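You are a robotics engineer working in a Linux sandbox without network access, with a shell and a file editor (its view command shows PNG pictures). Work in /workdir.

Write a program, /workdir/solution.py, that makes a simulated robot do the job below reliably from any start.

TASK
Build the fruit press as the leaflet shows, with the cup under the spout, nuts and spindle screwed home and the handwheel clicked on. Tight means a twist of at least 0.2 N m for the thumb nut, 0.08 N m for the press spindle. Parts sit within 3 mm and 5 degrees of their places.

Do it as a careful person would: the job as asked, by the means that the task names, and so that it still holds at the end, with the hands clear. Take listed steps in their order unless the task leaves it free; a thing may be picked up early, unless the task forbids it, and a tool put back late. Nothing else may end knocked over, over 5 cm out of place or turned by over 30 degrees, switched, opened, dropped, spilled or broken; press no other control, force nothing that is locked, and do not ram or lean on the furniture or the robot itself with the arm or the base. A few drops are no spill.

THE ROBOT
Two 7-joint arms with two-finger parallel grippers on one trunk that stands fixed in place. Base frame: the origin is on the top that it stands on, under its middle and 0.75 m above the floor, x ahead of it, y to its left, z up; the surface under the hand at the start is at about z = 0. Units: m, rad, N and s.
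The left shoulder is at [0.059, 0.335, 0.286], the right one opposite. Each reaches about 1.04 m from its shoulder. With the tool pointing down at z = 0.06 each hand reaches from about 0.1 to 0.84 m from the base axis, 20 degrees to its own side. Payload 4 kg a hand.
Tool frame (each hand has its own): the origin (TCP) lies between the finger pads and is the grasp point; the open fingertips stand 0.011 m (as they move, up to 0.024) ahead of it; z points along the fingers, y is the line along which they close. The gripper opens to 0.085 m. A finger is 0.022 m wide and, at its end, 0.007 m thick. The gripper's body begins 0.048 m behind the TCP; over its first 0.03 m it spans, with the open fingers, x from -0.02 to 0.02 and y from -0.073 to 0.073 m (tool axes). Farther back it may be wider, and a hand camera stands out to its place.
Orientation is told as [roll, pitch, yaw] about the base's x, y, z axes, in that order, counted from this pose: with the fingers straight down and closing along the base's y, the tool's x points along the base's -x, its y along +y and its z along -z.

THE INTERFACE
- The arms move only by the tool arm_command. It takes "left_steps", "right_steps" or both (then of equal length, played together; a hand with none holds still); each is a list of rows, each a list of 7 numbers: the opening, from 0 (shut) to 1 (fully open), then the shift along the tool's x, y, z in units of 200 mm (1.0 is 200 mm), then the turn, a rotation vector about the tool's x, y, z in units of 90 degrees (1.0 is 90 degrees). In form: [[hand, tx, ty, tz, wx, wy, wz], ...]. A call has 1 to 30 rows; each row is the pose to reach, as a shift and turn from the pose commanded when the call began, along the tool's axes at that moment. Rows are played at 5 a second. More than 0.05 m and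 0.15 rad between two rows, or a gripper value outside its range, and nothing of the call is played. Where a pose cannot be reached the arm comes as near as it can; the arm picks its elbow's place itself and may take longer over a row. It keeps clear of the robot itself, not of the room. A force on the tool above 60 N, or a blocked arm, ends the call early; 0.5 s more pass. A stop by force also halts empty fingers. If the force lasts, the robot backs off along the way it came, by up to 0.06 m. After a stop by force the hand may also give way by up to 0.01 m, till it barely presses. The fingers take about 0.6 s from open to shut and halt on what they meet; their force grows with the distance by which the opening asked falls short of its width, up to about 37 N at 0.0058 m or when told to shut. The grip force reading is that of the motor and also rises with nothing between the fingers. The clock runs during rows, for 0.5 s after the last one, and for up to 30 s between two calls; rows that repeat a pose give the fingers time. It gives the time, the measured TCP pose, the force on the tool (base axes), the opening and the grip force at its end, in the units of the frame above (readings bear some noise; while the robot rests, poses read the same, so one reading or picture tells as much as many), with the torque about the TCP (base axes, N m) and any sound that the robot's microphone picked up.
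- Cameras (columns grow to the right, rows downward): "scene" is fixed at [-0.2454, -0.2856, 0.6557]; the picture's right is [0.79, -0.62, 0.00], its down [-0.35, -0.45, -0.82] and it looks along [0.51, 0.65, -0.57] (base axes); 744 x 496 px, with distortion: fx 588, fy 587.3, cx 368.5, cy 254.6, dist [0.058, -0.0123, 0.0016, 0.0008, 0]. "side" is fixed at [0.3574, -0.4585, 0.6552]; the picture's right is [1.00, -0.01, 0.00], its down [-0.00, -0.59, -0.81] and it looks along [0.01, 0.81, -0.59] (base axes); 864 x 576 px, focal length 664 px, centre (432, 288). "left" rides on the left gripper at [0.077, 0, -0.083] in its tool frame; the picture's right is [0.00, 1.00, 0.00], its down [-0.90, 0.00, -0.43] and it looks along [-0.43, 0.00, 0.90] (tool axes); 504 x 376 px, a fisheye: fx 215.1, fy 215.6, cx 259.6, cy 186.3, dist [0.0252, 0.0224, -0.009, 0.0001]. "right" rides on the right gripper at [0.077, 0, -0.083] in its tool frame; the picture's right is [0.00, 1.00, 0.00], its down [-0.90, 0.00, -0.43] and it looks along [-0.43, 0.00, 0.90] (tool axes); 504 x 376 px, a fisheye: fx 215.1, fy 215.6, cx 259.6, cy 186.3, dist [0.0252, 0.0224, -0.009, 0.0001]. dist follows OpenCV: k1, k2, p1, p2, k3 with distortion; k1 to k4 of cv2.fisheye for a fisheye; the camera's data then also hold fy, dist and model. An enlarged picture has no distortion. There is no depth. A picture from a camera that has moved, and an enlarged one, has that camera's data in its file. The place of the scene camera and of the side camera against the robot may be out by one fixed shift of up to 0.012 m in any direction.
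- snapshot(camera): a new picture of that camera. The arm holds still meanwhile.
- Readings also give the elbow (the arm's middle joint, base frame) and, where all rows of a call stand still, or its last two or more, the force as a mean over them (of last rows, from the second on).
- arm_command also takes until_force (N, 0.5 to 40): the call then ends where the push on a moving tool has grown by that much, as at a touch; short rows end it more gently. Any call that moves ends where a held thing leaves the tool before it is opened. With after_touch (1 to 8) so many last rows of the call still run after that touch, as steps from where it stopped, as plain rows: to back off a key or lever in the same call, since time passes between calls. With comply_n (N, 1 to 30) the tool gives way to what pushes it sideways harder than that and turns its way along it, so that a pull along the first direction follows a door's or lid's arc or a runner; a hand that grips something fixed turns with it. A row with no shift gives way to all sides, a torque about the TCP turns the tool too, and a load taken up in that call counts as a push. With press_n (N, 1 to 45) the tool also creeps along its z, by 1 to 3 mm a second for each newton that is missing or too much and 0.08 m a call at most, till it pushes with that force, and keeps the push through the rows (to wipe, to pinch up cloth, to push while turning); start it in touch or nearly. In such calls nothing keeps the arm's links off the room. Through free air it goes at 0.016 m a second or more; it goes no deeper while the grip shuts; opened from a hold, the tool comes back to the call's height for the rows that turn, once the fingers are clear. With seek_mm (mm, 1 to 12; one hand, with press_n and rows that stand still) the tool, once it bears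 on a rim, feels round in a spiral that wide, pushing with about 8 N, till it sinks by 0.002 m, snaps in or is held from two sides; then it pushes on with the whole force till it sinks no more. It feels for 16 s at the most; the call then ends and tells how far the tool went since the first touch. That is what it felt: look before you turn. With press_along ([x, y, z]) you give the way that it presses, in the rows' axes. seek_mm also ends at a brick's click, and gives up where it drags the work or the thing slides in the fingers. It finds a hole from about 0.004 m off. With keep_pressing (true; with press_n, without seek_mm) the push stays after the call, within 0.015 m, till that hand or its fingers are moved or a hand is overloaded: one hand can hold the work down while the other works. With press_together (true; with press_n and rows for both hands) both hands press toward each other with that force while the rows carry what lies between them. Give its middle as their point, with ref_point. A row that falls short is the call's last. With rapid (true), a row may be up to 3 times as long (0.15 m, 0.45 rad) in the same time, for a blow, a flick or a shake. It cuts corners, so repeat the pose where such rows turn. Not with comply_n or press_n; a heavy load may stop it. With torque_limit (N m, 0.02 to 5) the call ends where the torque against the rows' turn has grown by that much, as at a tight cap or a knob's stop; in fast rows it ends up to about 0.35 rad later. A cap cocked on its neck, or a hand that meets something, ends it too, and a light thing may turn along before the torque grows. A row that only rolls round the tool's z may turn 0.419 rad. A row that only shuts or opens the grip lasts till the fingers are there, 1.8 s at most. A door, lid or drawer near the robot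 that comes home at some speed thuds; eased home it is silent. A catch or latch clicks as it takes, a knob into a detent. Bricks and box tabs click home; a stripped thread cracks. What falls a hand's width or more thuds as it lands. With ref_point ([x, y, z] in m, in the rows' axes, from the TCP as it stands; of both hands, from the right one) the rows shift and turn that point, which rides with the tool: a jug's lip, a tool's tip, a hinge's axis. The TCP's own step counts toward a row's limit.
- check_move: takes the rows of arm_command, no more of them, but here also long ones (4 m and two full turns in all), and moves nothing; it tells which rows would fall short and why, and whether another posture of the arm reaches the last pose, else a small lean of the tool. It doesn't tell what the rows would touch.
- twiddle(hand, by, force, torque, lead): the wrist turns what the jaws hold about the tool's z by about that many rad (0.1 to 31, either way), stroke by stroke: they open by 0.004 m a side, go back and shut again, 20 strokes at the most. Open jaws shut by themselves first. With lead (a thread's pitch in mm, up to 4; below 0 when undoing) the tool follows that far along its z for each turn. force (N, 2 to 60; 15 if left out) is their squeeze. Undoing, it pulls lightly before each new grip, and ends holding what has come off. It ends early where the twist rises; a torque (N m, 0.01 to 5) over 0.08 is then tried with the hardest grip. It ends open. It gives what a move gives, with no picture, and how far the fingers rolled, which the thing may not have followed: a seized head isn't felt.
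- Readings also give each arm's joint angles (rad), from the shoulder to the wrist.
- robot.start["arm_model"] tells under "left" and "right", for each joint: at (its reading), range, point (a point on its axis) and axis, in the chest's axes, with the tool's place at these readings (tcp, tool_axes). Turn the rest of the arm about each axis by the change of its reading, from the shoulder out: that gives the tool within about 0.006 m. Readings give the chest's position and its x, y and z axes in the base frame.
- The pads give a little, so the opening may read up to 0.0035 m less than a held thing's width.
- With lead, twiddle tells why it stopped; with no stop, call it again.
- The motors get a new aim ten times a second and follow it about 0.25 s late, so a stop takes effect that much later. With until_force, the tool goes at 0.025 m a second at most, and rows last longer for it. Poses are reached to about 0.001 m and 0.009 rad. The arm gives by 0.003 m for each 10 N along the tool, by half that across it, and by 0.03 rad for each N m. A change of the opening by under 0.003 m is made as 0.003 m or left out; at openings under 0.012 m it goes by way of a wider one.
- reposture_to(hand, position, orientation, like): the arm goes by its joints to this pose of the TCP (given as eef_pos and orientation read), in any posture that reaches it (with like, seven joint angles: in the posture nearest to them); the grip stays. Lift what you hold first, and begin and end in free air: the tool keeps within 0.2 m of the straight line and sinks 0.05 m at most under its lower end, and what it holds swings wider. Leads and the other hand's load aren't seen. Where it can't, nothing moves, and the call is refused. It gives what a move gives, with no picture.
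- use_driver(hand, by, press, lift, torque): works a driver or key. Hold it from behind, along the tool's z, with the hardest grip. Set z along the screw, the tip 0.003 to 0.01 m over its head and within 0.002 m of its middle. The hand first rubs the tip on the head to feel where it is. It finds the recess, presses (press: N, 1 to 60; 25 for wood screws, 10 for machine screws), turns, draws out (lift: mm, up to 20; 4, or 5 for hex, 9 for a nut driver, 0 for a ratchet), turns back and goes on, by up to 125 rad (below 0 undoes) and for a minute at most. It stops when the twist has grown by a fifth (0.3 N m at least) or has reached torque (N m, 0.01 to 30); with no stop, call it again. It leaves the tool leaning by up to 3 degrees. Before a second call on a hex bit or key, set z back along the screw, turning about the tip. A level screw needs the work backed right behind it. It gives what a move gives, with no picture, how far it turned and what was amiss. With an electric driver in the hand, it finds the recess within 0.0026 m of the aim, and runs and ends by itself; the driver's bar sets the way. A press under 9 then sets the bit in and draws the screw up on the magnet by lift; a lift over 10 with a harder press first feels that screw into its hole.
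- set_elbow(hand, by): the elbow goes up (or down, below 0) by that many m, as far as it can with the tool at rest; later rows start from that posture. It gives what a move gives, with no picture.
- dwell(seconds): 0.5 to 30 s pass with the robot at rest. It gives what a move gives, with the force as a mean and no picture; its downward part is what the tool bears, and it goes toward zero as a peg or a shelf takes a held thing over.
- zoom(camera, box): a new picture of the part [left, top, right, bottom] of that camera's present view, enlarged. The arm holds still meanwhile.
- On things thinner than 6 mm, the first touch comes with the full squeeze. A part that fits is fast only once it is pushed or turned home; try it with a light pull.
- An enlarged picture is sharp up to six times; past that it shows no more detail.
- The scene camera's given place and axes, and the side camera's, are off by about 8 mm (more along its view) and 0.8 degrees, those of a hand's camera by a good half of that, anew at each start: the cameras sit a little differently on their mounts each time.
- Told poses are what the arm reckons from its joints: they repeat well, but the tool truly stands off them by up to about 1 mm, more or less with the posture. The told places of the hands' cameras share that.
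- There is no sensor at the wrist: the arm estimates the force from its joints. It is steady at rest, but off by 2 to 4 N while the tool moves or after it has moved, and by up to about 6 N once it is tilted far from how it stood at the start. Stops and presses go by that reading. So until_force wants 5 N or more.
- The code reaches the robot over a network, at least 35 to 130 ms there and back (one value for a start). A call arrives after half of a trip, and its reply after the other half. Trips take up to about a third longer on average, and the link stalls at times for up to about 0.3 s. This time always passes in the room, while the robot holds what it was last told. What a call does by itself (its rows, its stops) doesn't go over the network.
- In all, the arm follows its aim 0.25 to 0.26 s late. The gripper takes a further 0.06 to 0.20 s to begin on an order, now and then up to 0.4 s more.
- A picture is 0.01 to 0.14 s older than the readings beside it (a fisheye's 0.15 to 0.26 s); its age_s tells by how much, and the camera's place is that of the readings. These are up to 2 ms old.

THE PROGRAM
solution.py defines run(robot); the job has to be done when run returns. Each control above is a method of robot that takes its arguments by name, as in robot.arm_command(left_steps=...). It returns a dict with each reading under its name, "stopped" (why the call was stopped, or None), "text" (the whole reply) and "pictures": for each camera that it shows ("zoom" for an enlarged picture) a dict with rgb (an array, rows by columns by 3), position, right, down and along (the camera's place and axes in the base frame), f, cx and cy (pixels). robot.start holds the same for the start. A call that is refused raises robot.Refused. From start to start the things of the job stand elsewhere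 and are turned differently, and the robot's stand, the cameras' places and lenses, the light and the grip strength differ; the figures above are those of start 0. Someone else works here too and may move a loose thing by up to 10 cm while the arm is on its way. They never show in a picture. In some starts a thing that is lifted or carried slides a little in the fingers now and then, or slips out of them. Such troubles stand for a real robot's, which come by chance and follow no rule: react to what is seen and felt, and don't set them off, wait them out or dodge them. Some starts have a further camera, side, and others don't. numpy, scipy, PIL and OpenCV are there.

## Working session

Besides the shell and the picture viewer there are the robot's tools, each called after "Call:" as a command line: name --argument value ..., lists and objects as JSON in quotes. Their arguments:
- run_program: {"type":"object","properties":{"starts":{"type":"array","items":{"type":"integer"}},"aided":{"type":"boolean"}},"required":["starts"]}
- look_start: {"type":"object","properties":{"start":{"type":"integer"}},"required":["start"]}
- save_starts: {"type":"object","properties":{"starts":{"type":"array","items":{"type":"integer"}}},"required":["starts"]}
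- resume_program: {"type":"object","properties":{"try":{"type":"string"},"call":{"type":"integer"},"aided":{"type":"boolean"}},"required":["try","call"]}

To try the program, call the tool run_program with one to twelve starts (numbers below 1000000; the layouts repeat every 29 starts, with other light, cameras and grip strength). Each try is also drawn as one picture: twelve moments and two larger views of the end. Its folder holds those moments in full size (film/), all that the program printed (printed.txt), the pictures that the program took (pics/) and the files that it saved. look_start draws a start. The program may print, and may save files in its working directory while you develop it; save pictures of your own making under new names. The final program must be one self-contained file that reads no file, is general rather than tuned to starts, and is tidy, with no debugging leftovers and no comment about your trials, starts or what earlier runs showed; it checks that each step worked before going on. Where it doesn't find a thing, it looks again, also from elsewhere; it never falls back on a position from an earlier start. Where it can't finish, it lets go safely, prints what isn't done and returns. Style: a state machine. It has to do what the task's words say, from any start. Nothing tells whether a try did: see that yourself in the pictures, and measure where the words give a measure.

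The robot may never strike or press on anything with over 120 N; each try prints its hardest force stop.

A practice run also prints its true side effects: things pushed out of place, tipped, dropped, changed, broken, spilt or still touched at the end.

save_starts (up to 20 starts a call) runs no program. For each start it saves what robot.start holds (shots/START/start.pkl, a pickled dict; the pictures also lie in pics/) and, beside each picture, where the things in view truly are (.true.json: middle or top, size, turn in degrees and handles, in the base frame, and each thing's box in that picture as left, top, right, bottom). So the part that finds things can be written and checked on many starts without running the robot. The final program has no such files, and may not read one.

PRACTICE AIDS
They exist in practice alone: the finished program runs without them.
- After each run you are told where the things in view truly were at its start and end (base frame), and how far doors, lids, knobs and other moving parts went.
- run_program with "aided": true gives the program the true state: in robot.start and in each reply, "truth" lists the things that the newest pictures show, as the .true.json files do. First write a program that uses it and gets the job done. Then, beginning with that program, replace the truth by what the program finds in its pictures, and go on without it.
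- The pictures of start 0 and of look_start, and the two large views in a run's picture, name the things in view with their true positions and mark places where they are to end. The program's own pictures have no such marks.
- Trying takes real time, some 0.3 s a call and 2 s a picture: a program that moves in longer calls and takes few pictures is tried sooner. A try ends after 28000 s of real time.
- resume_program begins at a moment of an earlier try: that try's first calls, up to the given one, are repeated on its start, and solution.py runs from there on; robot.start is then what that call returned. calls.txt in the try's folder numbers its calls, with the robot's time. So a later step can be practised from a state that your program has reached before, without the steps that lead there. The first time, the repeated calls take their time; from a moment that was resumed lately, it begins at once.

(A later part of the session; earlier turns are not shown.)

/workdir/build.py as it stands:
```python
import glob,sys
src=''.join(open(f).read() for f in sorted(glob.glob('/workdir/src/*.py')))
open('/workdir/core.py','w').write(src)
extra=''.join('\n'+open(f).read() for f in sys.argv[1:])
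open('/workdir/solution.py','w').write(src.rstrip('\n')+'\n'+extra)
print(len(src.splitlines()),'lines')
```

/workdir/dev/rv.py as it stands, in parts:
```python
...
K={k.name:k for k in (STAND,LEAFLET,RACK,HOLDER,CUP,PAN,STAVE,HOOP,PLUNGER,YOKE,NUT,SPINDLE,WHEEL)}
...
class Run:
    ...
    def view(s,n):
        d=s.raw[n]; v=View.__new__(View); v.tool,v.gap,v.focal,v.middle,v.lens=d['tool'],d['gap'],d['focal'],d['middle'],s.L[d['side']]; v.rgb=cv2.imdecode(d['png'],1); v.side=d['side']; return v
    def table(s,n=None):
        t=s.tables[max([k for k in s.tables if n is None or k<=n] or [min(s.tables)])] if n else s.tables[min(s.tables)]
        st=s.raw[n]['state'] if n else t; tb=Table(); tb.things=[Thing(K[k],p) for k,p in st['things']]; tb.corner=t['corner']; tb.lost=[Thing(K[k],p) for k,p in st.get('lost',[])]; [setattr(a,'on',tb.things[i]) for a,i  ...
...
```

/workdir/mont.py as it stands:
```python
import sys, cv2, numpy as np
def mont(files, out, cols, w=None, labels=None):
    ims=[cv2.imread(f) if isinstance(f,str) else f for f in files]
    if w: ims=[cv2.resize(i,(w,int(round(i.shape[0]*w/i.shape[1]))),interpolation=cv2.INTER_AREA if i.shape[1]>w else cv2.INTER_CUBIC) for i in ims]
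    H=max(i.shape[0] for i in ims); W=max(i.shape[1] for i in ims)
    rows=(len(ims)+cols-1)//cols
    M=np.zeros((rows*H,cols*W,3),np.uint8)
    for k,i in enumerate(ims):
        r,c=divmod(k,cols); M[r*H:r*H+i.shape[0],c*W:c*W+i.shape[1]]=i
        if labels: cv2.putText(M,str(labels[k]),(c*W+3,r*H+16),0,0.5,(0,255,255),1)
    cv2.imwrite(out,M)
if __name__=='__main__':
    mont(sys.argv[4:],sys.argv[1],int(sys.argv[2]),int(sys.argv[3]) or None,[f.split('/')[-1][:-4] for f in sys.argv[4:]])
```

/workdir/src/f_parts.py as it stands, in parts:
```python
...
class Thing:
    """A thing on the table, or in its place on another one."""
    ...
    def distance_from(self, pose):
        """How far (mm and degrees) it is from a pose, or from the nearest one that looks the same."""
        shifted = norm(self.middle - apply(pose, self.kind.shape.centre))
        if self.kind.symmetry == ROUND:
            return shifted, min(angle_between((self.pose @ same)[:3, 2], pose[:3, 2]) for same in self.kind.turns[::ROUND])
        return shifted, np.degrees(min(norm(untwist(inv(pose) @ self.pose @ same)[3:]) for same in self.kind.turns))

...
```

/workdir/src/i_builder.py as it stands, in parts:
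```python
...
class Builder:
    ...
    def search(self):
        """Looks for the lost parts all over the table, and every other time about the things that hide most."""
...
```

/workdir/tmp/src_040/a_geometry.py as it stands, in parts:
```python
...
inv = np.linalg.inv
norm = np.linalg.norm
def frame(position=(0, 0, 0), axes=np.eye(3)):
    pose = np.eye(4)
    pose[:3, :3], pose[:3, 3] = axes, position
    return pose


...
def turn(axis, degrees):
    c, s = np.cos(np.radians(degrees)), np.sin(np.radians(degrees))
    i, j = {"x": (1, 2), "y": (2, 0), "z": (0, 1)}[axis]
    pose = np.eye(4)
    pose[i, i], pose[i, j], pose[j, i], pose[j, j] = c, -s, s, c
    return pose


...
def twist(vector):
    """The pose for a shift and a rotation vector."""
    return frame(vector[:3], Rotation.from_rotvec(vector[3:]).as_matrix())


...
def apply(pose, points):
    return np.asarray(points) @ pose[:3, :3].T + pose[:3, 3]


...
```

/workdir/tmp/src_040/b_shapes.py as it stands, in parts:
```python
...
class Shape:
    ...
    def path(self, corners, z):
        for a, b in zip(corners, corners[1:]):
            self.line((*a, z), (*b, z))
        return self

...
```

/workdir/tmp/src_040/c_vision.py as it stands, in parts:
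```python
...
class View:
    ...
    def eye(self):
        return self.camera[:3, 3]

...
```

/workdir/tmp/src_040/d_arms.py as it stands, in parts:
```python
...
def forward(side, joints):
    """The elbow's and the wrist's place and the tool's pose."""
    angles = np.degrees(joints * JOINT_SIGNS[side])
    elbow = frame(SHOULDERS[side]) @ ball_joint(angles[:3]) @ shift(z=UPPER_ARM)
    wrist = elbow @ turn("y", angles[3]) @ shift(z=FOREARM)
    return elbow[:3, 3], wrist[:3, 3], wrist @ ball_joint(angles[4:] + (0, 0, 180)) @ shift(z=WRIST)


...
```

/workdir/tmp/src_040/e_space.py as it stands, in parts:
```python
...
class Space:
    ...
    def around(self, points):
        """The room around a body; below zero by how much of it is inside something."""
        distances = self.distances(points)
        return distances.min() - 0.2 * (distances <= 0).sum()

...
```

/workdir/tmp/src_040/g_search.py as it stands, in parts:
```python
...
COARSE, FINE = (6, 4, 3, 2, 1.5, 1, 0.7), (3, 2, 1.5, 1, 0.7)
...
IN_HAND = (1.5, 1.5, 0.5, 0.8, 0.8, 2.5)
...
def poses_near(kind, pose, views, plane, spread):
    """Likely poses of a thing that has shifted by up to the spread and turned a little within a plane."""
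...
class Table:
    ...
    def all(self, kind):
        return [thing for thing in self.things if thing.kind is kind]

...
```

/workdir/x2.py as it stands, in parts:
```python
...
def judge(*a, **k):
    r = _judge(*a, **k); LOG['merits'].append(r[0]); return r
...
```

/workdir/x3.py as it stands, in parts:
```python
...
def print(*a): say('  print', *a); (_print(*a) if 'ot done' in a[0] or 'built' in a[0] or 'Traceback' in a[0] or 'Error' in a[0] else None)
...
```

View /workdir/tmp/m.png

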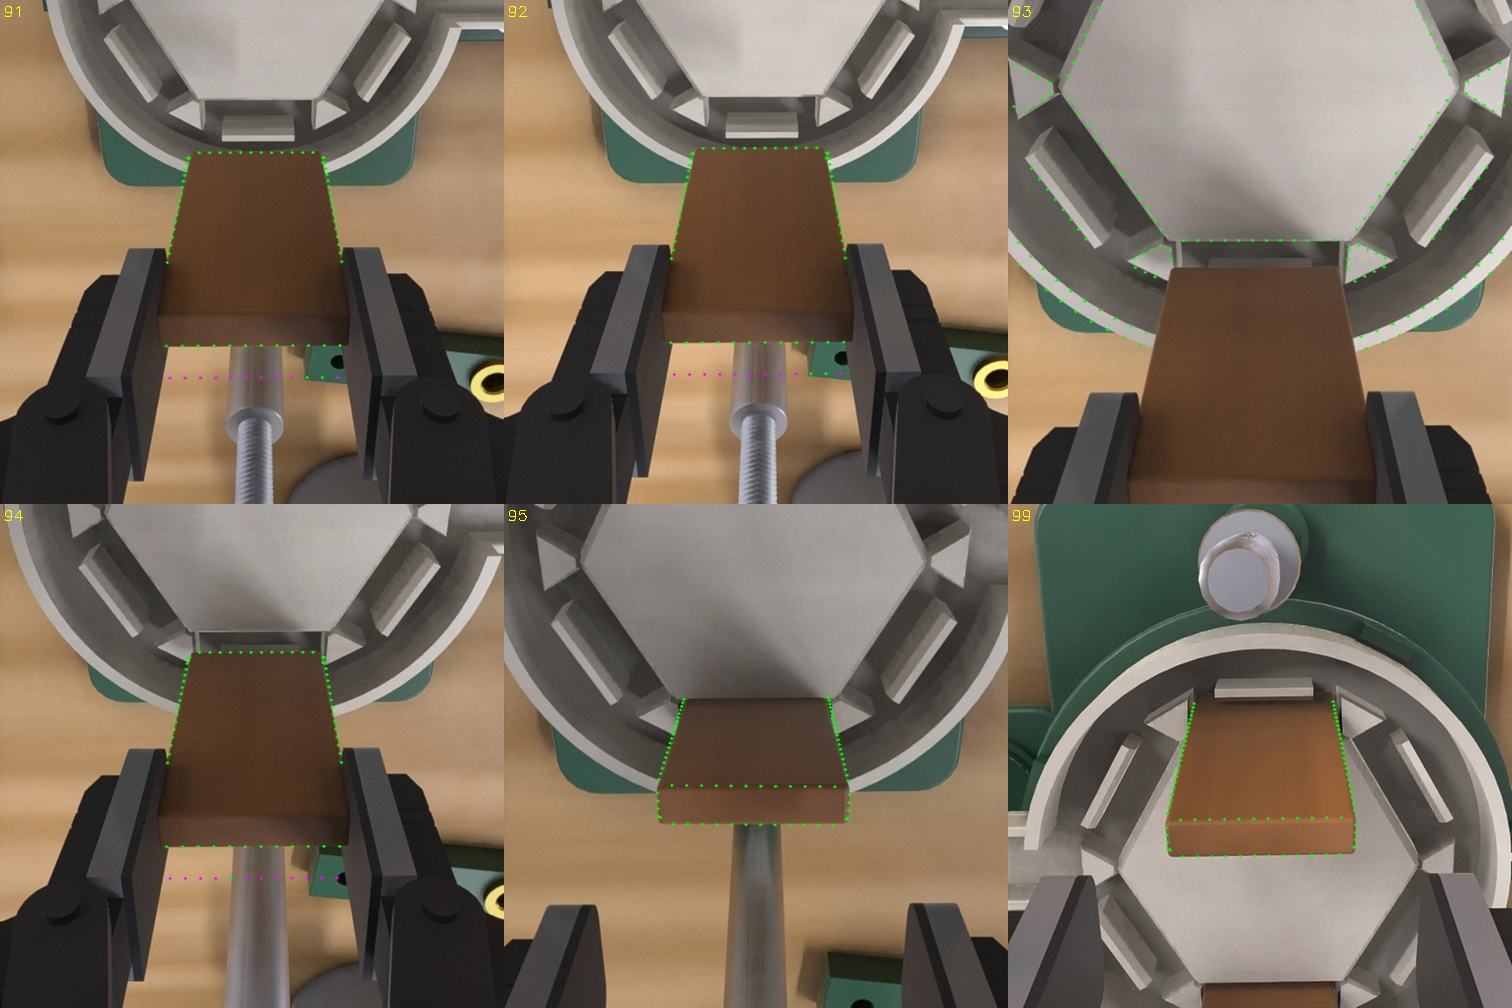

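```bash
cd /workdir; ls runs | tr '\n' ' '; echo; cat dev/rev.py; cat dev/rv.py | head -30; cat runs/0{30,32,36,37,38,39,40}*/log.txt | grep ' held ' | awk '{k=$6; m=$8; b=(m>=0.97?"a>=.97":m>=0.93?"b>=.93":m>=0.9?"c>=.9":m>=0.8?"d>=.8":"e<.8"); n[k" "b]++} END{for(i in n) print i, n[i]}' | sort | awk '{printf "%s %s %s | ", $1,$2,$3} END{print ""}'
```

```text
002_start0 003_start5 004_start5 005_start5 006_start5 007_start5 008_start5 009_start5 010_start5 011_start5 012_start5 013_start5 014_start5 015_start5 016_start34 017_start34 018_start34 019_start34 020_start34 021_start34 022_start34 023_start11 023_start12 023_start3 023_start8 024_start0 024_start1 024_start10 024_start11 024_start2 024_start3 024_start4 024_start5 024_start6 024_start7 024_start8 024_start9 025_start12 025_start13 025_start14 025_start15 025_start16 025_start17 025_start18 025_start19 025_start9 026_start0 026_start34 026_start9 027_start0 027_start11 027_start2 027_start3 027_start34 027_start9 030_start11 030_start13 030_start14 030_start15 030_start16 030_start17 030_start18 030_start5 031_start0 031_start13 031_start19 031_start2 031_start3 031_start9 032_start0 032_start19 032_start2 032_start30 032_start32 032_start33 032_start35 032_start36 032_start38 032_start42 034_start31 034_start34 034_start37 034_start39 034_start41 034_start43 034_start45 034_start48 035_start12 035_start16 035_start31 035_start34 035_start37 035_start7 036_start29 036_start40 036_start44 036_start46 036_start47 036_start59 036_start61 036_start62 036_start66 036_start68 036_start72 036_start77 037_start0 037_start11 037_start13 037_start15 037_start17 037_start18 037_start2 037_start3 037_start5 037_start9 038_start101 038_start103 038_start106 038_start88 038_start91 038_start93 038_start94 038_start95 038_start97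 038_start99 039_start101 039_start106 039_start3 039_start32 039_start38 039_start59 039_start62 039_start9 039_start95 039_start99 040_start101 040_start106 040_start38 040_start62 040_start95 040_start99 
# rev.py RUN:index,index ... : reviews offline (index into the run's reviews); prints what changes
import sys,time; sys.path.insert(0,'/workdir/dev')
from rv import *
import core
from multiprocessing import Pool
def reviews(r):
    out=[]
    for l in open(folder(r)+'/log.txt'):
        if ' REVIEW ' in l: p=np.array(l.split('[')[-1].strip(' ]\n').split(),float)
        if ' views ' in l: out.append((eval(l.split('views')[1]),p))
    return out
def job(a):
    r,(ns,point)=a; R=Run(r); tb=R.table(ns[-1]); views=[R.view(n) for n in ns]; before={t:(t.pose,t.on) for t in tb.things}; t0=time.process_time(); out=[]
    adopt=tb.adopt
    def ad(thing,m):
        m=sorted(m,key=lambda m:-m[0]); out.append(f"adopt {thing.kind.name} {m[0][0]:.2f} {show(m[0][1]).round().astype(int).tolist()} next {[round(float(k),2) for k,p in m if norm(apply(p,thing.kind.shape.centre)-apply(m[0][1],thing.kind.shape.centre))>15][:2]}"); return adopt(thing,m)
    tb.adopt=ad
    tb.review(views,point)
    for t,(p,on) in before.items():
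        if t in tb.lost: out.append(f'LOST {t.kind.name}')
        elif not np.allclose(p,t.pose): out.append(f'MOVED {t.kind.name} %.0f/%.0f'%t.distance_from(p))
    if FIND:
        for t in tb.lost[:]:
            if t.kind.pinches: tb.find(t,views,point,210)
    return f'{r} v{ns[-1]} {time.process_time()-t0:.0f}s '+'; '.join(out)
if __name__=='__main__':
    FIND='-n' not in sys.argv; jobs=[]
    for a in sys.argv[1:]:
        if a=='-n': continue
        r,_,k=a.partition(':'); vs=reviews(r); jobs+=[(r,v) for i,v in enumerate(vs) if not k or str(i) in k.split(',') or f'v{v[0][-1]}' in k.split(',')]
    with Pool(2) as p:
        for s in p.imap(job,jobs): print(s,flush=True)
"""helpers for looking at logged runs"""
import sys,pickle,glob,os; sys.path.insert(0,'/workdir'); sys.path.insert(0,'/workdir/dev')
from core import *
from mont import mont
np.set_printoptions(precision=2,suppress=True,linewidth=200)
K={k.name:k for k in (STAND,LEAFLET,RACK,HOLDER,CUP,PAN,STAVE,HOOP,PLUNGER,YOKE,NUT,SPINDLE,WHEEL)}
def folder(r): return r if os.path.isdir(r) else sorted(glob.glob(f'/workdir/runs/*{r}'))[-1]
def show(T): return np.r_[T[:3,3],np.degrees(Rotation.from_matrix(T[:3,:3]).as_euler('xyz'))]
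class Run:
    def __init__(s,r):
        s.dir=folder(r); s.raw={}
        with open(s.dir+'/views.pkl','rb') as f:
            while True:
                try: d=pickle.load(f); s.raw[d['n']]=d
                except EOFError: break
        s.tables={int(os.path.basename(f)[5:-4]):pickle.load(open(f,'rb')) for f in glob.glob(s.dir+'/table*.pkl')}
        t=s.tables[min(s.tables)]; s.L={h:Lens(t['lens'][h]) for h in t['lens']}
        for h in s.L: s.L[h].error=t['err'][h]
    def view(s,n):
        d=s.raw[n]; v=View.__new__(View); v.tool,v.gap,v.focal,v.middle,v.lens=d['tool'],d['gap'],d['focal'],d['middle'],s.L[d['side']]; v.rgb=cv2.imdecode(d['png'],1); v.side=d['side']; return v
    def table(s,n=None):
        t=s.tables[max([k for k in s.tables if n is None or k<=n] or [min(s.tables)])] if n else s.tables[min(s.tables)]
        st=s.raw[n]['state'] if n else t; tb=Table(); tb.things=[Thing(K[k],p) for k,p in st['things']]; tb.corner=t['corner']; tb.lost=[Thing(K[k],p) for k,p in st.get('lost',[])]; [setattr(a,'on',tb.things[i]) for a,i in zip(tb.things,st.get('on',[])) if i is not None]; tb.clutter=t['clutter'].astype(np.float32); return tb
PAL=np.uint8([dict(wood=(120,170,210),oak=(30,80,150),grey=(160,160,160),green=(40,140,40),red=(0,0,220),brass=(0,220,220),blue=(220,60,0))[t[0]] for t in TINTS])
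def tintpic(v): return PAL[v.tints]
def bgr(v): return np.ascontiguousarray(v.rgb[...,::-1])
def draw(v,items,others=(),reach=1):
    im=bgr(v).copy()
    for shape,pose in items:
        oth=[o for o in [*others,*items,v.gripper] if o[1] is not pose]
cup a>=.97 160 | cup b>=.93 16 | cup c>=.9 7 | cup d>=.8 22 | cup e<.8 5 | handwheel a>=.97 17 | handwheel b>=.93 67 | handwheel c>=.9 28 | handwheel d>=.8 19 | handwheel e<.8 4 | hoop a>=.97 199 | hoop b>=.93 48 | hoop c>=.9 30 | hoop d>=.8 36 | hoop e<.8 6 | nut a>=.97 193 | nut b>=.93 60 | nut c>=.9 22 | nut d>=.8 37 | nut e<.8 11 | pan a>=.97 153 | pan b>=.93 56 | pan c>=.9 14 | pan d>=.8 3 | pan e<.8 2 | plunger a>=.97 102 | plunger b>=.93 59 | plunger c>=.9 12 | plunger d>=.8 7 | spindle a>=.97 76 | spindle b>=.93 54 | spindle c>=.9 28 | spindle d>=.8 16 | spindle e<.8 3 | stave a>=.97 403 | stave b>=.93 542 | stave c>=.9 93 | stave d>=.8 163 | stave e<.8 3 | stopped a>=.97 29 | yoke a>=.97 114 | yoke b>=.93 25 | yoke c>=.9 3 | yoke d>=.8 6 | yoke e<.8 7 | 
```

```bash
cd /workdir; sed -n 1,275p src/c_vision.py | sed -n 120,275p
```

```text
        """Offset (px) and contrast of the best edge within reach along each normal, beside one of the tints.

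        Grey things mirror other tints, so any edge will do for them.
        """
        step = max(0.5, reach / 12)
        low, high = np.int32(pixels.min(0) - 2 * reach - 6).clip(0), np.int32(pixels.max(0) + 2 * reach + 7)
        image = cv2.GaussianBlur(np.float32(self.levels[low[1]:high[1], low[0]:high[0]]), (0, 0), max(0.8, step))
        offsets = step * np.arange(-np.ceil(reach / step) - 2, np.ceil(reach / step) + 2.5)
        profile = 0
        for aside in (-3 * step, 0, 3 * step):
            starts = pixels - low + aside * normals[:, ::-1] * (1, -1)
            grid = (starts[:, None] + offsets[:, None] * normals[:, None]).astype(np.float32)
            profile = profile + cv2.remap(image, grid, None, cv2.INTER_CUBIC, borderMode=cv2.BORDER_REPLICATE) / 3
        slope = norm(profile[:, 2:] - profile[:, :-2], axis=2)
        before, here, after, offsets = slope[:, :-2], slope[:, 1:-1], slope[:, 2:], offsets[2:-2]
        merit = np.where((here > before) & (here >= after), np.sqrt(here) * np.exp(-((offsets / reach) ** 2)), 0)
        if "grey" not in tints:
            grid = np.float32(pixels[:, None] + offsets[:, None] * normals[:, None])
            merit *= cv2.remap(cv2.dilate(np.uint8(self.tinted(*tints)), np.ones((7, 7))), grid, None, cv2.INTER_NEAREST)
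        best = np.arange(len(pixels)), merit.argmax(1)
        a, b, c = before[best], here[best], after[best]
        return offsets[best[1]] + step * 0.5 * (a - c) / np.minimum(a - 2 * b + c, -1e-6), np.where(merit[best] > 0, b, 0)


def hidden(points, eye, bodies):
    """Which points lie behind or in one of the bodies."""
    found = np.zeros(len(points), bool)
    for shape, pose in bodies:
        back = inv(pose)
        found[~found] = shape.hides(apply(back, points[~found]), apply(back, eye), 0.5)
    return found


class Matches:
    """The edge points of a shape that one view shows, each paired with an edge of the picture."""

    FAINTEST = 2.5

    def __init__(self, view, shape, pose, reach, others=()):
        self.view, camera = view, view.camera
        eye = apply(inv(pose), camera[:3, 3])
        points, along = shape.points(eye)
        to_camera = inv(camera) @ pose
        seen = apply(to_camera, points)
        shown = (seen[:, 2] > 10) & view.inside(view.pixels(seen))
        shown[shown] = ~shape.hides(points[shown], eye, -0.5)
        shown[shown] = ~hidden(apply(pose, points[shown]), view.eye, others)
        self.points, pixels = points[shown], view.pixels(seen[shown])
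        tangents = view.pixels(apply(to_camera, self.points + 0.1 * along[shown])) - pixels
        self.normals = tangents[:, ::-1] * (1, -1) / (norm(tangents, axis=1)[:, None] + 1e-12)
        self.scale = view.focal / np.median(seen[shown, 2]) if shown.any() else 1.0
        self.reach = max(reach * self.scale, 1.5)
        offsets, contrast = view.nearest_edges(pixels, self.normals, self.reach, (*shape.tints, shape.trim)) if shown.any() else np.zeros((2, 0))
        self.targets = pixels + offsets[:, None] * self.normals
        self.weights = np.where(contrast > self.FAINTEST, np.minimum(contrast / 12, 1), 0)

    def linearise(self, pose):
        """Misses (mm), their weights, and their slopes by a twist of the thing and of the camera."""
        to_camera = inv(self.view.camera) @ pose
        seen = apply(to_camera, self.points)
        misses = ((self.view.pixels(seen) - self.targets) * self.normals).sum(1)
        weights = self.weights / (1 + (misses / max(self.reach / 4, 0.5)) ** 2)
        slope = np.c_[self.normals, -(self.normals * seen[:, :2]).sum(1) / seen[:, 2]] * self.view.focal / seen[:, 2:] / self.scale
        local = slope @ to_camera[:3, :3]
        return misses / self.scale, weights, np.c_[local, np.cross(self.points, local)], -np.c_[slope, np.cross(seen, slope)]

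    def agreeing(self, pose):
        """For each point, whether the picture has an edge right on it."""
        return (self.weights > 0) & (abs(self.linearise(pose)[0]) < max(1.0, 0.9 / self.scale))


def fit(shape, pose, views, doubt, reaches, others=(), plane=np.eye(4)):
    """Moves a shape onto the edges of the views; returns its pose and the share of its edges that are there.

    doubt is how far its middle may be off (3 in mm) and it may be turned (3 in degrees), along the axes of
    the plane. Its size is left a little free, so that a slight misfit does not pass for a change of distance.
    """
    stiffness = 1 / np.r_[doubt[:3], np.radians(doubt[3:]), 0.3 / shape.radius] ** 2
    axes = frame(shape.centre, pose[:3, :3].T @ plane[:3, :3])
    turned, lever = axes[:3, :3], np.cross(np.eye(3), shape.centre)
    to_own = np.block([[turned, lever @ turned], [np.zeros((3, 3)), turned]])
    first, moved = pose, np.zeros(7)
    for reach in reaches:
        matches = [Matches(view, shape, pose, reach, [*others, view.gripper]) for view in views]
        for _ in range(4):
            system, pull = np.diag(stiffness), stiffness * moved
            for match in matches:
                misses, weights, slopes, _ = match.linearise(pose)
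                slopes = np.c_[slopes @ to_own, (slopes[:, :3] * (match.points - shape.centre)).sum(1)]
                system = system + slopes.T @ (slopes * weights[:, None])
                pull = pull + slopes.T @ (weights * (misses + slopes[:, 6] * moved[6]))
            moved = moved - np.linalg.solve(system, pull)
            pose = first @ axes @ twist(moved[:6]) @ inv(axes)
    agreeing = np.concatenate([Matches(view, shape, pose, 1.6, [*others, view.gripper]).agreeing(pose) for view in views])
    return pose, agreeing.sum() / max(len(agreeing), 15)


def edge_support(shape, views, places, attitudes, slack):
    """Yields for each attitude how well the shape's edges would lie on edges of the views at each place."""
    sights = []
    for view in views:
        to_camera = inv(view.camera)
        middles = np.float32(apply(to_camera, places))
        near = np.flatnonzero(view.inside(view.pixels(middles), -0.5 * shape.radius * view.focal / middles[:, 2:].clip(1)))
        if len(near):
            middle = places[near].mean(0)
            merits = np.float32(np.exp(-0.5 * (np.arange(256) / (slack * view.scale_at(middle))) ** 2))
            table = np.pad(merits[view.edge_distances], ((0, 0), (1, 1), (1, 1)), constant_values=-1)
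            sights.append((view, to_camera, near, middle, middles[near], table))
    for attitude in attitudes:
        hits, seen = np.zeros((2, len(places)), np.float32)
        for view, to_camera, near, middle, middles, table in sights:
            points, along = shape.visible(apply(inv(attitude), view.eye - middle), 48)
            offsets, along = apply(attitude, points) @ to_camera[:3, :3].T, along @ (to_camera @ attitude)[:3, :3].T
            there = apply(to_camera, middle) + offsets
            tangents = view.pixels(there + along) - view.pixels(there)
            x, y, z = (middles[:, axis] + np.float32(offsets[:, axis, None]) for axis in range(3))
            zoom = np.float32(view.focal / 2) / z.clip(1)
            columns = np.int32(x * zoom + np.float32(view.middle[0] / 2 + 1.5)).clip(0, table.shape[2] - 1)
            rows = np.int32(y * zoom + np.float32(view.middle[1] / 2 + 1.5)).clip(0, table.shape[1] - 1)
            layers = np.int32(direction_of(tangents[:, 1:], -tangents[:, :1]))
            found = table.take((layers * table.shape[1] + rows) * table.shape[2] + columns)
            hits[near] += found.clip(0).sum(0)
            seen[near] += (found >= 0).sum(0)
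        yield hits / (seen + 12)


def calibrate(lens, finger_views, shape, pose, views):
    """Finds how the camera sits on its mount, from the hand's own fingers and a thing seen from several sides."""
    lens.error = np.zeros(6)
    shifts = np.mgrid[-9:9:0.8, -9:9:0.8, -16:16:1.5].reshape(3, -1).T
    support = 0
    for view in finger_views:
        places = view.tool[:3, 3] - shifts @ view.camera[:3, :3].T
        support = support + next(edge_support(view.gripper[0], [view], places, [frame(axes=view.tool[:3, :3])], 0.6))
    lens.error[:3] = shifts[support.argmax()]
    stiffness = 1 / np.array([5, 5, 8, 0.015, 0.015, 0.015, 50, 50, 1.0, 0.002, 0.002, 0.5]) ** 2
    first, moved = pose, np.r_[lens.error, np.zeros(6)]
    for reach in (12, 10, 8, 6, 4, 3, 2, 1.5, 1, 1, 0.7):
        fingers = [Matches(view, *view.gripper, min(reach, 2.0)) for view in finger_views]
        matches = [Matches(view, shape, pose, reach, [view.gripper]) for view in views]
        for _ in range(4):
            system, pull = np.diag(stiffness), stiffness * moved
            for match in fingers + matches:
                on_hand = match in fingers
                misses, weights, by_thing, by_camera = match.linearise(match.view.tool if on_hand else pose)
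                slopes = np.c_[by_camera, by_thing * (not on_hand)]
                weights = weights * (4 if on_hand else 0.3)
                system = system + slopes.T @ (slopes * weights[:, None])
                pull = pull + slopes.T @ (weights * misses)
            moved = moved - np.linalg.solve(system, pull)
            lens.error, pose = moved[:6], first @ twist(moved[6:])
    return pose
```

```bash
cd /workdir; export OMP_NUM_THREADS=1 OPENCV_FOR_THREADS_NUM=1; python3 build.py x2.py x3.py; cat > dev/held.py <<'E'
import sys,re,time; sys.path.insert(0,'/workdir/dev')
from rv import *
from multiprocessing import Pool
def vec(s): return np.array(s.split(),float)
def pose_of(v): return frame(v[:3],Rotation.from_euler('xyz',v[3:],degrees=True).as_matrix())
def job(r):
    R=Run(r); out=[]; cnt=0; t0=time.process_time()
    for l in open(R.dir+'/log.txt'):
        m=re.search(r'v(\d+) held (\w+) \w+ ([\d.-]+) .*d \[(.*?)\] -> \[(.*?)\]',l)
        if not m or float(m[3])>=0.93: continue
        n=int(m[1]); kind=K[m[2]]; res=pose_of(vec(m[5])); d=vec(m[4]); prior=res@inv(twist(np.r_[d[:3],np.radians(d[3:])]))
        tb=R.table(n); v=R.view(n); tool=frame(axes=np.eye(3))
        st=R.raw[n]['state']; tool=forward(v.side,st['joints'][v.side])[2]; tool=v.tool
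        th=min(tb.all(kind),key=lambda t:norm(t.middle-apply(prior,kind.shape.centre))) 
        # the held one: nearest to the tool in the state is not reliable, so take it out by its last pose
        th=Thing(kind,prior); others=[o for o in tb.around(th,prior) if not (o[0] is kind.shape and norm(apply(o[1],kind.shape.centre)-th.middle)<45)]
        plane=tool@turn('x',90); cnt+=1
        a=judge(kind,prior,[v],IN_HAND,COARSE[1:],others,plane)
        rv=[judge(kind,p,[v],IN_HAND,FINE,others,plane) for p in poses_near(kind,prior,[v],plane,21.0)]
        if not rv: continue
        b=max(rv,key=lambda x:x[0]); far=Thing(kind,a[1]).distance_from(b[1])
        if b[0]>a[0]+0.02 and (far[0]>1.2 or far[1]>1.5): out.append(f"{r} v{n} {kind.name} log {m[3]} a {a[0]:.2f} (%.1f %.1f) b {b[0]:.2f} (%.1f %.1f) apart %.1f %.1f"%(*th.distance_from(a[1]),*th.distance_from(b[1]),*far))
    return out,cnt,time.process_time()-t0
if __name__=='__main__':
    rs=[os.path.basename(f) for a in sys.argv[1:] for f in sorted(glob.glob(f'/workdir/runs/{a}*'))]; N=T=0
    with Pool(2) as p:
        for o,c,t in p.imap(job,rs):
            N+=c;T+=t
            for s in o: print(s,flush=True)
    print(N,'views',T/max(N,1),'s each')
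E
timeout 570 python3 dev/held.py 040 039 038 036
```

```text
2112 lines
040_start101 v86 stave log 0.88 a 0.88 (0.4 0.6) b 0.97 (3.2 0.3) apart 3.0 0.3
040_start101 v118 stave log 0.92 a 0.92 (0.3 0.1) b 1.00 (2.2 0.4) apart 2.1 0.4
040_start106 v86 stave log 0.85 a 0.85 (0.4 0.6) b 1.00 (1.6 0.3) apart 1.2 0.3
040_start106 v94 stave log 0.84 a 0.84 (0.3 0.4) b 0.93 (8.6 3.0) apart 8.3 2.6
040_start106 v96 stave log 0.90 a 0.90 (0.7 0.9) b 0.94 (4.9 0.7) apart 4.4 1.6
040_start106 v128 stave log 0.92 a 0.94 (0.8 0.4) b 1.00 (4.1 0.9) apart 4.0 0.6
040_start38 v50 hoop log 0.91 a 0.91 (0.2 0.1) b 0.95 (2.1 0.3) apart 2.0 0.2
040_start38 v86 stave log 0.83 a 0.83 (0.5 0.2) b 1.00 (3.0 0.2) apart 2.7 0.0
040_start38 v92 stave log 0.92 a 0.92 (0.8 0.3) b 0.99 (2.4 0.7) apart 2.1 0.4
040_start38 v112 stave log 0.92 a 0.92 (0.5 0.1) b 1.00 (3.1 0.3) apart 3.1 0.4
040_start38 v116 stave log 0.85 a 0.85 (0.6 0.1) b 0.99 (4.6 3.6) apart 4.1 3.5
040_start38 v117 stave log 0.85 a 0.85 (0.6 0.2) b 0.97 (3.0 0.1) apart 2.5 0.2
040_start38 v125 stave log 0.92 a 0.92 (0.2 0.3) b 0.98 (4.3 0.8) apart 4.3 0.6
040_start62 v73 pan log 0.90 a 0.54 (0.3 1.8) b 0.90 (13.1 2.0) apart 12.8 3.2
040_start62 v93 stave log 0.81 a 0.81 (0.4 0.3) b 1.00 (3.1 0.2) apart 2.7 0.4
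040_start62 v111 stave log 0.92 a 0.85 (0.4 0.4) b 0.91 (5.0 16.5) apart 4.7 16.8
040_start95 v73 stave log 0.81 a 0.82 (0.5 0.3) b 0.93 (4.3 0.7) apart 3.9 0.4
040_start95 v75 stave log 0.84 a 0.85 (0.4 0.5) b 0.93 (6.4 1.5) apart 6.1 0.9
040_start95 v77 stave log 0.83 a 0.83 (0.4 0.5) b 0.88 (1.6 0.4) apart 1.4 0.8
040_start95 v83 stave log 0.90 a 0.91 (0.4 0.2) b 1.00 (3.1 0.3) apart 2.9 0.1
040_start95 v85 stave log 0.90 a 0.93 (0.3 0.2) b 1.00 (3.2 0.3) apart 2.9 0.1
040_start99 v85 stave log 0.92 a 0.92 (0.6 0.2) b 1.00 (2.0 0.3) apart 1.7 0.1
040_start99 v91 stave log 0.86 a 0.86 (0.6 4.1) b 1.00 (5.0 0.1) apart 5.4 4.2
040_start99 v92 stave log 0.89 a 0.86 (0.2 0.4) b 0.96 (4.8 4.3) apart 4.6 4.7
040_start99 v94 stave log 0.87 a 0.89 (0.2 0.4) b 0.93 (6.1 4.1) apart 5.9 4.5
040_start99 v125 stave log 0.83 a 0.83 (1.1 0.9) b 1.00 (5.8 1.8) apart 5.4 1.0
040_start99 v129 stave log 0.84 a 0.84 (1.0 0.7) b 1.00 (5.8 1.5) apart 5.3 0.8
040_start99 v130 stave log 0.86 a 0.86 (1.2 0.8) b 1.00 (5.9 1.7) apart 5.3 1.0
040_start99 v132 stave log 0.83 a 0.83 (1.1 0.7) b 0.89 (8.0 2.4) apart 7.6 1.7
040_start99 v153 stave log 0.90 a 0.61 (1.0 0.1) b 0.91 (14.2 1.4) apart 13.9 1.5
040_start99 v154 stave log 0.90 a 0.90 (0.1 0.1) b 0.96 (5.8 1.1) apart 5.7 1.0
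040_start99 v176 stave log 0.88 a 0.49 (0.2 0.4) b 0.88 (4.7 7.4) apart 4.5 7.8
040_start99 v217 stave log 0.83 a 0.84 (0.5 0.2) b 0.90 (2.3 0.1) apart 2.0 0.3
039_start106 v99 stave log 0.83 a 0.83 (0.5 0.6) b 0.89 (7.7 1.9) apart 7.3 1.3
039_start106 v101 stave log 0.83 a 0.83 (0.4 0.5) b 0.90 (3.2 0.1) apart 2.8 0.4
039_start106 v107 stave log 0.81 a 0.81 (0.4 0.3) b 0.91 (8.5 3.8) apart 8.2 3.5
039_start106 v109 stave log 0.80 a 0.80 (0.4 0.1) b 0.96 (4.8 3.1) apart 4.5 3.2
039_start106 v125 stave log 0.91 a 0.94 (0.6 0.5) b 1.00 (1.8 0.3) apart 2.0 0.5
039_start32 v55 cup log 0.84 a 0.84 (0.4 0.2) b 0.89 (3.3 0.5) apart 3.0 0.7
039_start32 v57 cup log 0.90 a 0.90 (0.4 0.3) b 0.93 (3.4 0.5) apart 3.1 0.7
039_start32 v59 cup log 0.89 a 0.89 (0.4 0.2) b 0.93 (3.7 0.8) apart 3.4 1.0
039_start32 v82 stave log 0.83 a 0.83 (0.5 0.3) b 1.00 (3.1 0.1) apart 2.8 0.2
039_start32 v100 stave log 0.92 a 0.93 (0.0 0.1) b 1.00 (5.2 0.1) apart 5.2 0.1
039_start38 v77 stave log 0.83 a 0.83 (0.7 0.1) b 1.00 (4.1 0.1) apart 3.7 0.2
039_start38 v79 stave log 0.83 a 0.85 (0.6 0.1) b 1.00 (1.7 0.5) apart 1.3 0.4
039_start38 v95 stave log 0.92 a 0.94 (0.1 0.3) b 1.00 (3.4 0.6) apart 3.4 0.3
039_start38 v108 stave log 0.85 a 0.85 (0.6 0.2) b 0.91 (2.7 3.4) apart 3.3 3.2
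039_start38 v116 stave log 0.92 a 0.92 (0.6 0.4) b 0.98 (2.9 0.9) apart 2.7 0.6
039_start62 v69 stave log 0.83 a 0.83 (0.4 0.4) b 1.00 (2.2 0.2) apart 2.0 0.4
039_start62 v77 stave log 0.83 a 0.83 (0.5 0.4) b 0.88 (4.7 3.6) apart 4.5 3.3
039_start9 v75 stave log 0.84 a 0.84 (0.3 0.5) b 0.96 (2.3 1.2) apart 1.9 0.7
039_start99 v89 stave log 0.86 a 0.86 (0.4 0.1) b 0.89 (3.4 0.2) apart 3.0 0.2
039_start99 v97 stave log 0.92 a 0.92 (0.3 0.4) b 1.00 (6.9 0.8) apart 6.7 1.2
038_start101 v74 stave log 0.84 a 0.84 (0.4 0.7) b 1.00 (1.8 0.2) apart 1.5 0.7
038_start101 v80 stave log 0.85 a 0.85 (0.5 0.3) b 1.00 (7.0 1.0) apart 6.6 0.7
038_start101 v82 stave log 0.89 a 0.89 (0.4 0.4) b 1.00 (3.0 0.1) apart 2.7 0.4
038_start101 v106 stave log 0.92 a 0.76 (0.2 0.3) b 0.99 (7.5 16.9) apart 7.5 17.2
038_start101 v141 hoop log 0.75 a 0.73 (2.7 1.5) b 0.83 (9.1 18.4) apart 11.2 16.9
038_start101 v142 hoop log 0.77 a 0.74 (0.8 0.2) b 0.82 (10.9 20.7) apart 11.6 20.5
038_start101 v144 hoop log 0.81 a 0.66 (1.2 0.1) b 0.90 (9.0 18.4) apart 10.1 18.4
038_start101 v145 hoop log 0.80 a 0.79 (0.1 0.1) b 0.85 (14.5 20.4) apart 14.5 20.5
038_start101 v148 hoop log 0.82 a 0.89 (1.0 3.4) b 0.94 (1.9 7.5) apart 1.1 4.1
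038_start101 v150 hoop log 0.82 a 0.91 (0.9 3.2) b 0.97 (1.5 8.3) apart 0.8 5.1
038_start103 v67 stave log 0.92 a 0.92 (0.4 0.5) b 1.00 (4.5 1.5) apart 4.2 1.0
038_start103 v75 stave log 0.83 a 0.83 (0.4 0.4) b 1.00 (4.4 0.9) apart 4.0 0.6
038_start103 v203 nut log 0.69 a 0.60 (0.1 0.4) b 0.64 (3.9 0.5) apart 3.9 0.1
038_start106 v74 stave log 0.85 a 0.85 (0.4 0.6) b 0.93 (3.0 0.3) apart 2.7 0.4
038_start106 v84 stave log 0.91 a 0.91 (0.6 0.9) b 0.96 (4.7 3.1) apart 4.1 3.9
038_start106 v228 spindle log 0.91 a 0.90 (0.5 0.6) b 0.94 (3.8 1.1) apart 3.5 0.5
038_start88 v127 stave log 0.84 a 0.84 (1.5 1.2) b 0.92 (1.6 17.2) apart 2.9 16.1
038_start88 v128 stave log 0.89 a 0.89 (0.5 0.7) b 1.00 (9.2 0.8) apart 9.1 0.1
038_start88 v226 spindle log 0.91 a 0.91 (0.3 0.5) b 0.95 (7.4 0.1) apart 7.0 0.5
038_start88 v228 spindle log 0.91 a 0.88 (0.3 0.4) b 0.95 (7.4 0.2) apart 7.1 0.2
038_start91 v80 stave log 0.90 a 0.87 (0.2 1.0) b 0.97 (3.1 0.1) apart 2.9 1.0
038_start91 v160 nut log 0.90 a 0.90 (0.3 0.2) b 0.96 (3.2 0.3) apart 3.0 0.4
038_start91 v162 nut log 0.91 a 0.91 (0.3 0.1) b 0.97 (5.1 0.4) apart 4.9 0.5
038_start91 v223 spindle log 0.90 a 0.90 (0.4 0.4) b 1.00 (7.2 0.2) apart 6.9 0.6
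038_start91 v225 spindle log 0.90 a 0.89 (0.4 0.4) b 0.97 (5.1 0.1) apart 4.8 0.3
038_start93 v93 stave log 0.83 a 0.83 (0.3 0.9) b 0.93 (2.3 0.5) apart 2.1 0.4
038_start93 v99 stave log 0.84 a 0.86 (0.4 0.2) b 0.95 (3.1 0.3) apart 2.8 0.4
038_start93 v117 stave log 0.92 a 0.81 (0.5 0.4) b 1.00 (20.1 4.4) apart 20.1 4.1
038_start93 v125 stave log 0.91 a 0.93 (0.8 0.5) b 1.00 (3.9 1.0) apart 3.7 0.5
038_start93 v131 stave log 0.90 a 0.91 (0.9 0.1) b 0.96 (10.6 7.1) apart 10.3 7.0
038_start93 v220 spindle log 0.90 a 0.90 (0.4 0.3) b 0.96 (5.1 0.2) apart 4.8 0.5
038_start94 v66 stave log 0.90 a 0.87 (0.5 0.2) b 1.00 (8.2 0.8) apart 7.7 0.7
038_start94 v94 stave log 0.92 a 0.82 (0.2 0.3) b 1.00 (19.3 3.5) apart 19.3 3.3
038_start94 v229 spindle log 0.85 a 0.86 (0.6 0.1) b 0.89 (1.7 0.2) apart 2.2 0.3
038_start94 v265 spindle log 0.92 a 0.53 (1.2 0.6) b 0.93 (5.7 15.4) apart 5.5 16.0
038_start94 v266 spindle log 0.91 a 0.90 (0.4 0.4) b 0.95 (1.2 1.0) apart 1.5 0.7
038_start95 v82 stave log 0.85 a 0.85 (0.4 0.5) b 0.96 (3.1 0.2) apart 2.7 0.5
038_start95 v84 stave log 0.83 a 0.83 (0.4 0.4) b 0.93 (1.7 0.4) apart 1.5 0.7
038_start95 v90 stave log 0.81 a 0.81 (0.3 3.9) b 0.97 (7.4 0.1) apart 7.6 3.9
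038_start97 v78 stave log 0.83 a 0.83 (0.5 0.2) b 1.00 (3.1 0.1) apart 2.8 0.2
038_start97 v94 stave log 0.92 a 0.92 (0.4 0.1) b 1.00 (16.1 3.8) apart 16.1 3.8
038_start97 v98 stave log 0.91 a 0.91 (0.8 0.3) b 1.00 (2.3 0.7) apart 2.1 0.4
038_start97 v197 spindle log 0.91 a 0.91 (0.3 0.5) b 0.97 (7.4 0.5) apart 7.2 1.0
038_start99 v82 stave log 0.92 a 0.94 (0.4 0.6) b 1.00 (4.8 3.0) apart 4.7 2.4
038_start99 v180 hoop log 0.79 a 0.80 (0.2 0.4) b 0.82 (16.2 2.0) apart 16.4 1.8
038_start99 v188 hoop log 0.78 a 0.76 (0.6 1.1) b 0.81 (1.6 4.3) apart 1.6 3.6
036_start29 v65 cup log 0.88 a 0.87 (0.1 0.1) b 0.90 (15.9 4.5) apart 16.0 4.4
036_start29 v87 stave log 0.83 a 0.83 (0.4 0.1) b 0.91 (4.8 3.0) apart 4.3 2.9
036_start29 v119 stave log 0.91 a 0.91 (0.7 0.4) b 1.00 (2.2 0.7) apart 2.1 0.3
036_start29 v234 spindle log 0.91 a 0.91 (0.2 0.4) b 0.93 (7.4 0.7) apart 7.3 0.3
036_start40 v74 stave log 0.84 a 0.85 (0.4 0.3) b 0.99 (8.7 1.9) apart 8.3 1.7
036_start40 v76 stave log 0.85 a 0.85 (0.5 0.3) b 0.99 (7.8 1.7) apart 7.3 1.4
036_start40 v78 stave log 0.83 a 0.83 (0.4 0.2) b 0.92 (3.2 0.1) apart 2.8 0.1
036_start40 v84 stave log 0.84 a 0.84 (0.7 0.2) b 0.90 (8.4 4.0) apart 8.0 3.7
036_start40 v118 stave log 0.92 a 0.90 (0.4 0.2) b 0.98 (3.5 0.7) apart 3.4 0.5
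036_start40 v149 nut log 0.85 a 0.85 (0.2 0.1) b 1.00 (4.9 23.5) apart 5.0 23.6
036_start40 v151 nut log 0.87 a 0.87 (0.1 0.1) b 1.00 (4.9 23.6) apart 4.9 23.5
036_start40 v153 nut log 0.85 a 0.85 (0.1 0.0) b 0.98 (4.8 23.5) apart 4.9 23.5
036_start40 v210 spindle log 0.92 a 0.92 (0.6 0.8) b 1.00 (10.7 1.1) apart 10.4 0.3
036_start44 v76 stave log 0.83 a 0.81 (0.2 0.5) b 0.96 (6.4 1.3) apart 6.2 0.8
036_start44 v82 stave log 0.83 a 0.83 (0.3 0.5) b 0.93 (6.4 3.4) apart 6.1 2.9
036_start44 v84 stave log 0.82 a 0.84 (0.2 0.3) b 0.98 (3.2 3.0) apart 3.2 3.3
036_start44 v108 stave log 0.92 a 0.94 (0.5 0.5) b 1.00 (5.1 1.3) apart 5.0 0.8
036_start44 v173 nut log 0.73 a 0.69 (0.3 0.1) b 0.74 (4.0 0.3) apart 4.1 0.4
036_start44 v175 nut log 0.77 a 0.73 (0.2 0.1) b 0.81 (5.1 0.2) apart 5.0 0.2
036_start44 v177 nut log 0.77 a 0.67 (0.2 0.2) b 0.72 (4.0 0.5) apart 4.1 0.6
036_start46 v77 stave log 0.88 a 0.88 (0.6 0.2) b 0.94 (4.9 0.3) apart 4.5 0.4
036_start46 v95 stave log 0.92 a 0.92 (0.2 0.3) b 1.00 (3.4 0.9) apart 3.4 0.6
036_start46 v103 stave log 0.92 a 0.79 (0.5 0.5) b 0.87 (18.1 10.5) apart 18.0 10.9
036_start46 v182 nut log 0.87 a 0.85 (0.3 0.1) b 0.89 (6.1 0.7) apart 6.0 0.8
036_start46 v184 nut log 0.89 a 0.89 (0.2 0.1) b 0.94 (9.6 15.7) apart 9.5 15.8
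036_start47 v80 stave log 0.83 a 0.83 (0.9 0.3) b 0.87 (8.6 1.5) apart 8.2 1.2
036_start47 v88 stave log 0.83 a 0.83 (0.6 0.1) b 0.91 (5.1 0.5) apart 4.7 0.5
036_start47 v90 stave log 0.84 a 0.82 (0.5 0.1) b 0.93 (5.1 0.3) apart 4.8 0.5
036_start47 v117 stave log 0.90 a 0.90 (0.7 0.7) b 1.00 (9.6 1.6) apart 9.5 2.2
036_start47 v119 stave log 0.89 a 0.89 (0.4 0.8) b 1.00 (5.9 0.9) apart 5.7 1.7
036_start59 v68 stave log 0.85 a 0.85 (0.7 0.1) b 1.00 (4.9 0.2) apart 4.6 0.2
036_start59 v74 stave log 0.86 a 0.83 (0.4 0.9) b 0.97 (3.3 0.2) apart 3.0 0.8
036_start59 v76 stave log 0.83 a 0.83 (0.4 0.1) b 1.00 (3.2 0.2) apart 2.8 0.2
036_start59 v78 stave log 0.83 a 0.83 (0.3 0.0) b 1.00 (3.3 0.2) apart 3.0 0.2
036_start59 v174 nut log 0.84 a 0.84 (0.3 0.0) b 0.94 (10.6 15.9) apart 10.6 15.9
036_start59 v176 nut log 0.84 a 0.84 (0.3 0.0) b 0.94 (10.6 15.9) apart 10.5 15.9
036_start59 v202 spindle log 0.90 a 0.91 (0.3 0.2) b 1.00 (5.2 0.1) apart 4.9 0.3
036_start61 v196 spindle log 0.89 a 0.89 (0.3 0.0) b 0.97 (1.4 0.3) apart 1.2 0.3
036_start62 v75 stave log 0.82 a 0.85 (0.4 0.5) b 0.97 (6.9 1.0) apart 6.5 0.5
036_start62 v77 stave log 0.85 a 0.85 (0.4 0.6) b 0.91 (5.7 0.8) apart 5.4 0.2
036_start62 v207 spindle log 0.92 a 0.91 (0.2 0.5) b 0.95 (2.0 0.2) apart 1.8 0.3
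036_start62 v209 spindle log 0.90 a 0.90 (0.3 0.4) b 0.99 (5.2 0.2) apart 4.9 0.2
036_start66 v58 cup log 0.92 a 0.91 (0.4 0.1) b 0.94 (1.6 0.0) apart 1.2 0.0
036_start66 v72 stave log 0.81 a 0.81 (0.4 0.3) b 0.93 (4.4 0.6) apart 4.0 0.2
036_start66 v74 stave log 0.84 a 0.84 (0.4 0.4) b 0.93 (1.8 0.2) apart 1.4 0.6
036_start66 v76 stave log 0.83 a 0.83 (0.3 0.5) b 0.94 (1.8 0.3) apart 1.5 0.9
036_start66 v80 stave log 0.83 a 0.83 (0.4 0.5) b 0.99 (3.0 0.2) apart 2.6 0.4
036_start66 v88 stave log 0.92 a 0.97 (0.9 0.1) b 1.00 (5.3 0.3) apart 4.9 0.2
036_start66 v124 stave log 0.92 a 0.92 (0.4 0.3) b 0.98 (4.4 0.4) apart 4.0 0.7
036_start66 v222 spindle log 0.92 a 0.92 (0.1 0.3) b 0.95 (1.9 0.0) apart 1.9 0.3
036_start68 v74 stave log 0.83 a 0.83 (0.5 0.3) b 0.99 (6.7 1.6) apart 6.2 1.7
036_start68 v86 stave log 0.92 a 0.76 (0.5 0.2) b 0.91 (8.4 10.4) apart 8.1 10.5
036_start68 v213 spindle log 0.84 a 0.84 (0.5 0.8) b 0.97 (8.4 0.7) apart 8.0 1.4
036_start68 v215 spindle log 0.84 a 0.86 (0.4 0.9) b 0.99 (8.4 0.7) apart 8.0 1.6
036_start72 v75 stave log 0.84 a 0.86 (0.4 0.5) b 0.99 (6.4 1.5) apart 6.1 1.0
036_start72 v87 stave log 0.90 a 0.94 (0.9 0.2) b 1.00 (2.4 0.2) apart 2.0 0.3
036_start72 v95 stave log 0.92 a 0.93 (1.0 0.4) b 1.00 (6.4 0.2) apart 6.0 0.5
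036_start72 v103 stave log 0.91 a 0.79 (0.7 0.3) b 0.93 (16.8 3.2) apart 16.7 3.3
036_start72 v109 stave log 0.92 a 0.92 (0.9 0.4) b 0.99 (18.7 3.0) apart 18.6 3.4
036_start72 v219 handwheel log 0.88 a 0.88 (0.2 0.6) b 0.91 (2.2 0.3) apart 2.0 0.3
036_start77 v58 cup log 0.92 a 0.92 (0.3 0.1) b 0.96 (1.3 0.2) apart 1.4 0.3
036_start77 v75 stave log 0.84 a 0.84 (0.5 0.4) b 0.99 (6.5 1.7) apart 6.2 1.3
036_start77 v77 stave log 0.83 a 0.83 (0.4 0.4) b 0.89 (4.5 0.9) apart 4.2 0.5
036_start77 v83 stave log 0.81 a 0.81 (0.3 0.5) b 0.84 (1.7 0.0) apart 2.0 0.4
036_start77 v89 stave log 0.92 a 0.92 (0.7 0.5) b 1.00 (3.1 1.0) apart 3.1 0.6
036_start77 v174 nut log 0.91 a 0.91 (0.2 0.1) b 1.00 (4.6 23.5) apart 4.8 23.4
036_start77 v175 nut log 0.91 a 0.91 (0.1 0.0) b 1.00 (4.7 23.4) apart 4.8 23.4
036_start77 v176 nut log 0.90 a 0.90 (0.2 0.0) b 0.99 (3.9 23.8) apart 4.1 23.8
036_start77 v216 spindle log 0.91 a 0.88 (0.7 1.0) b 1.00 (5.7 1.0) apart 5.3 0.1
318 views 0.2964128838396227 s each
```

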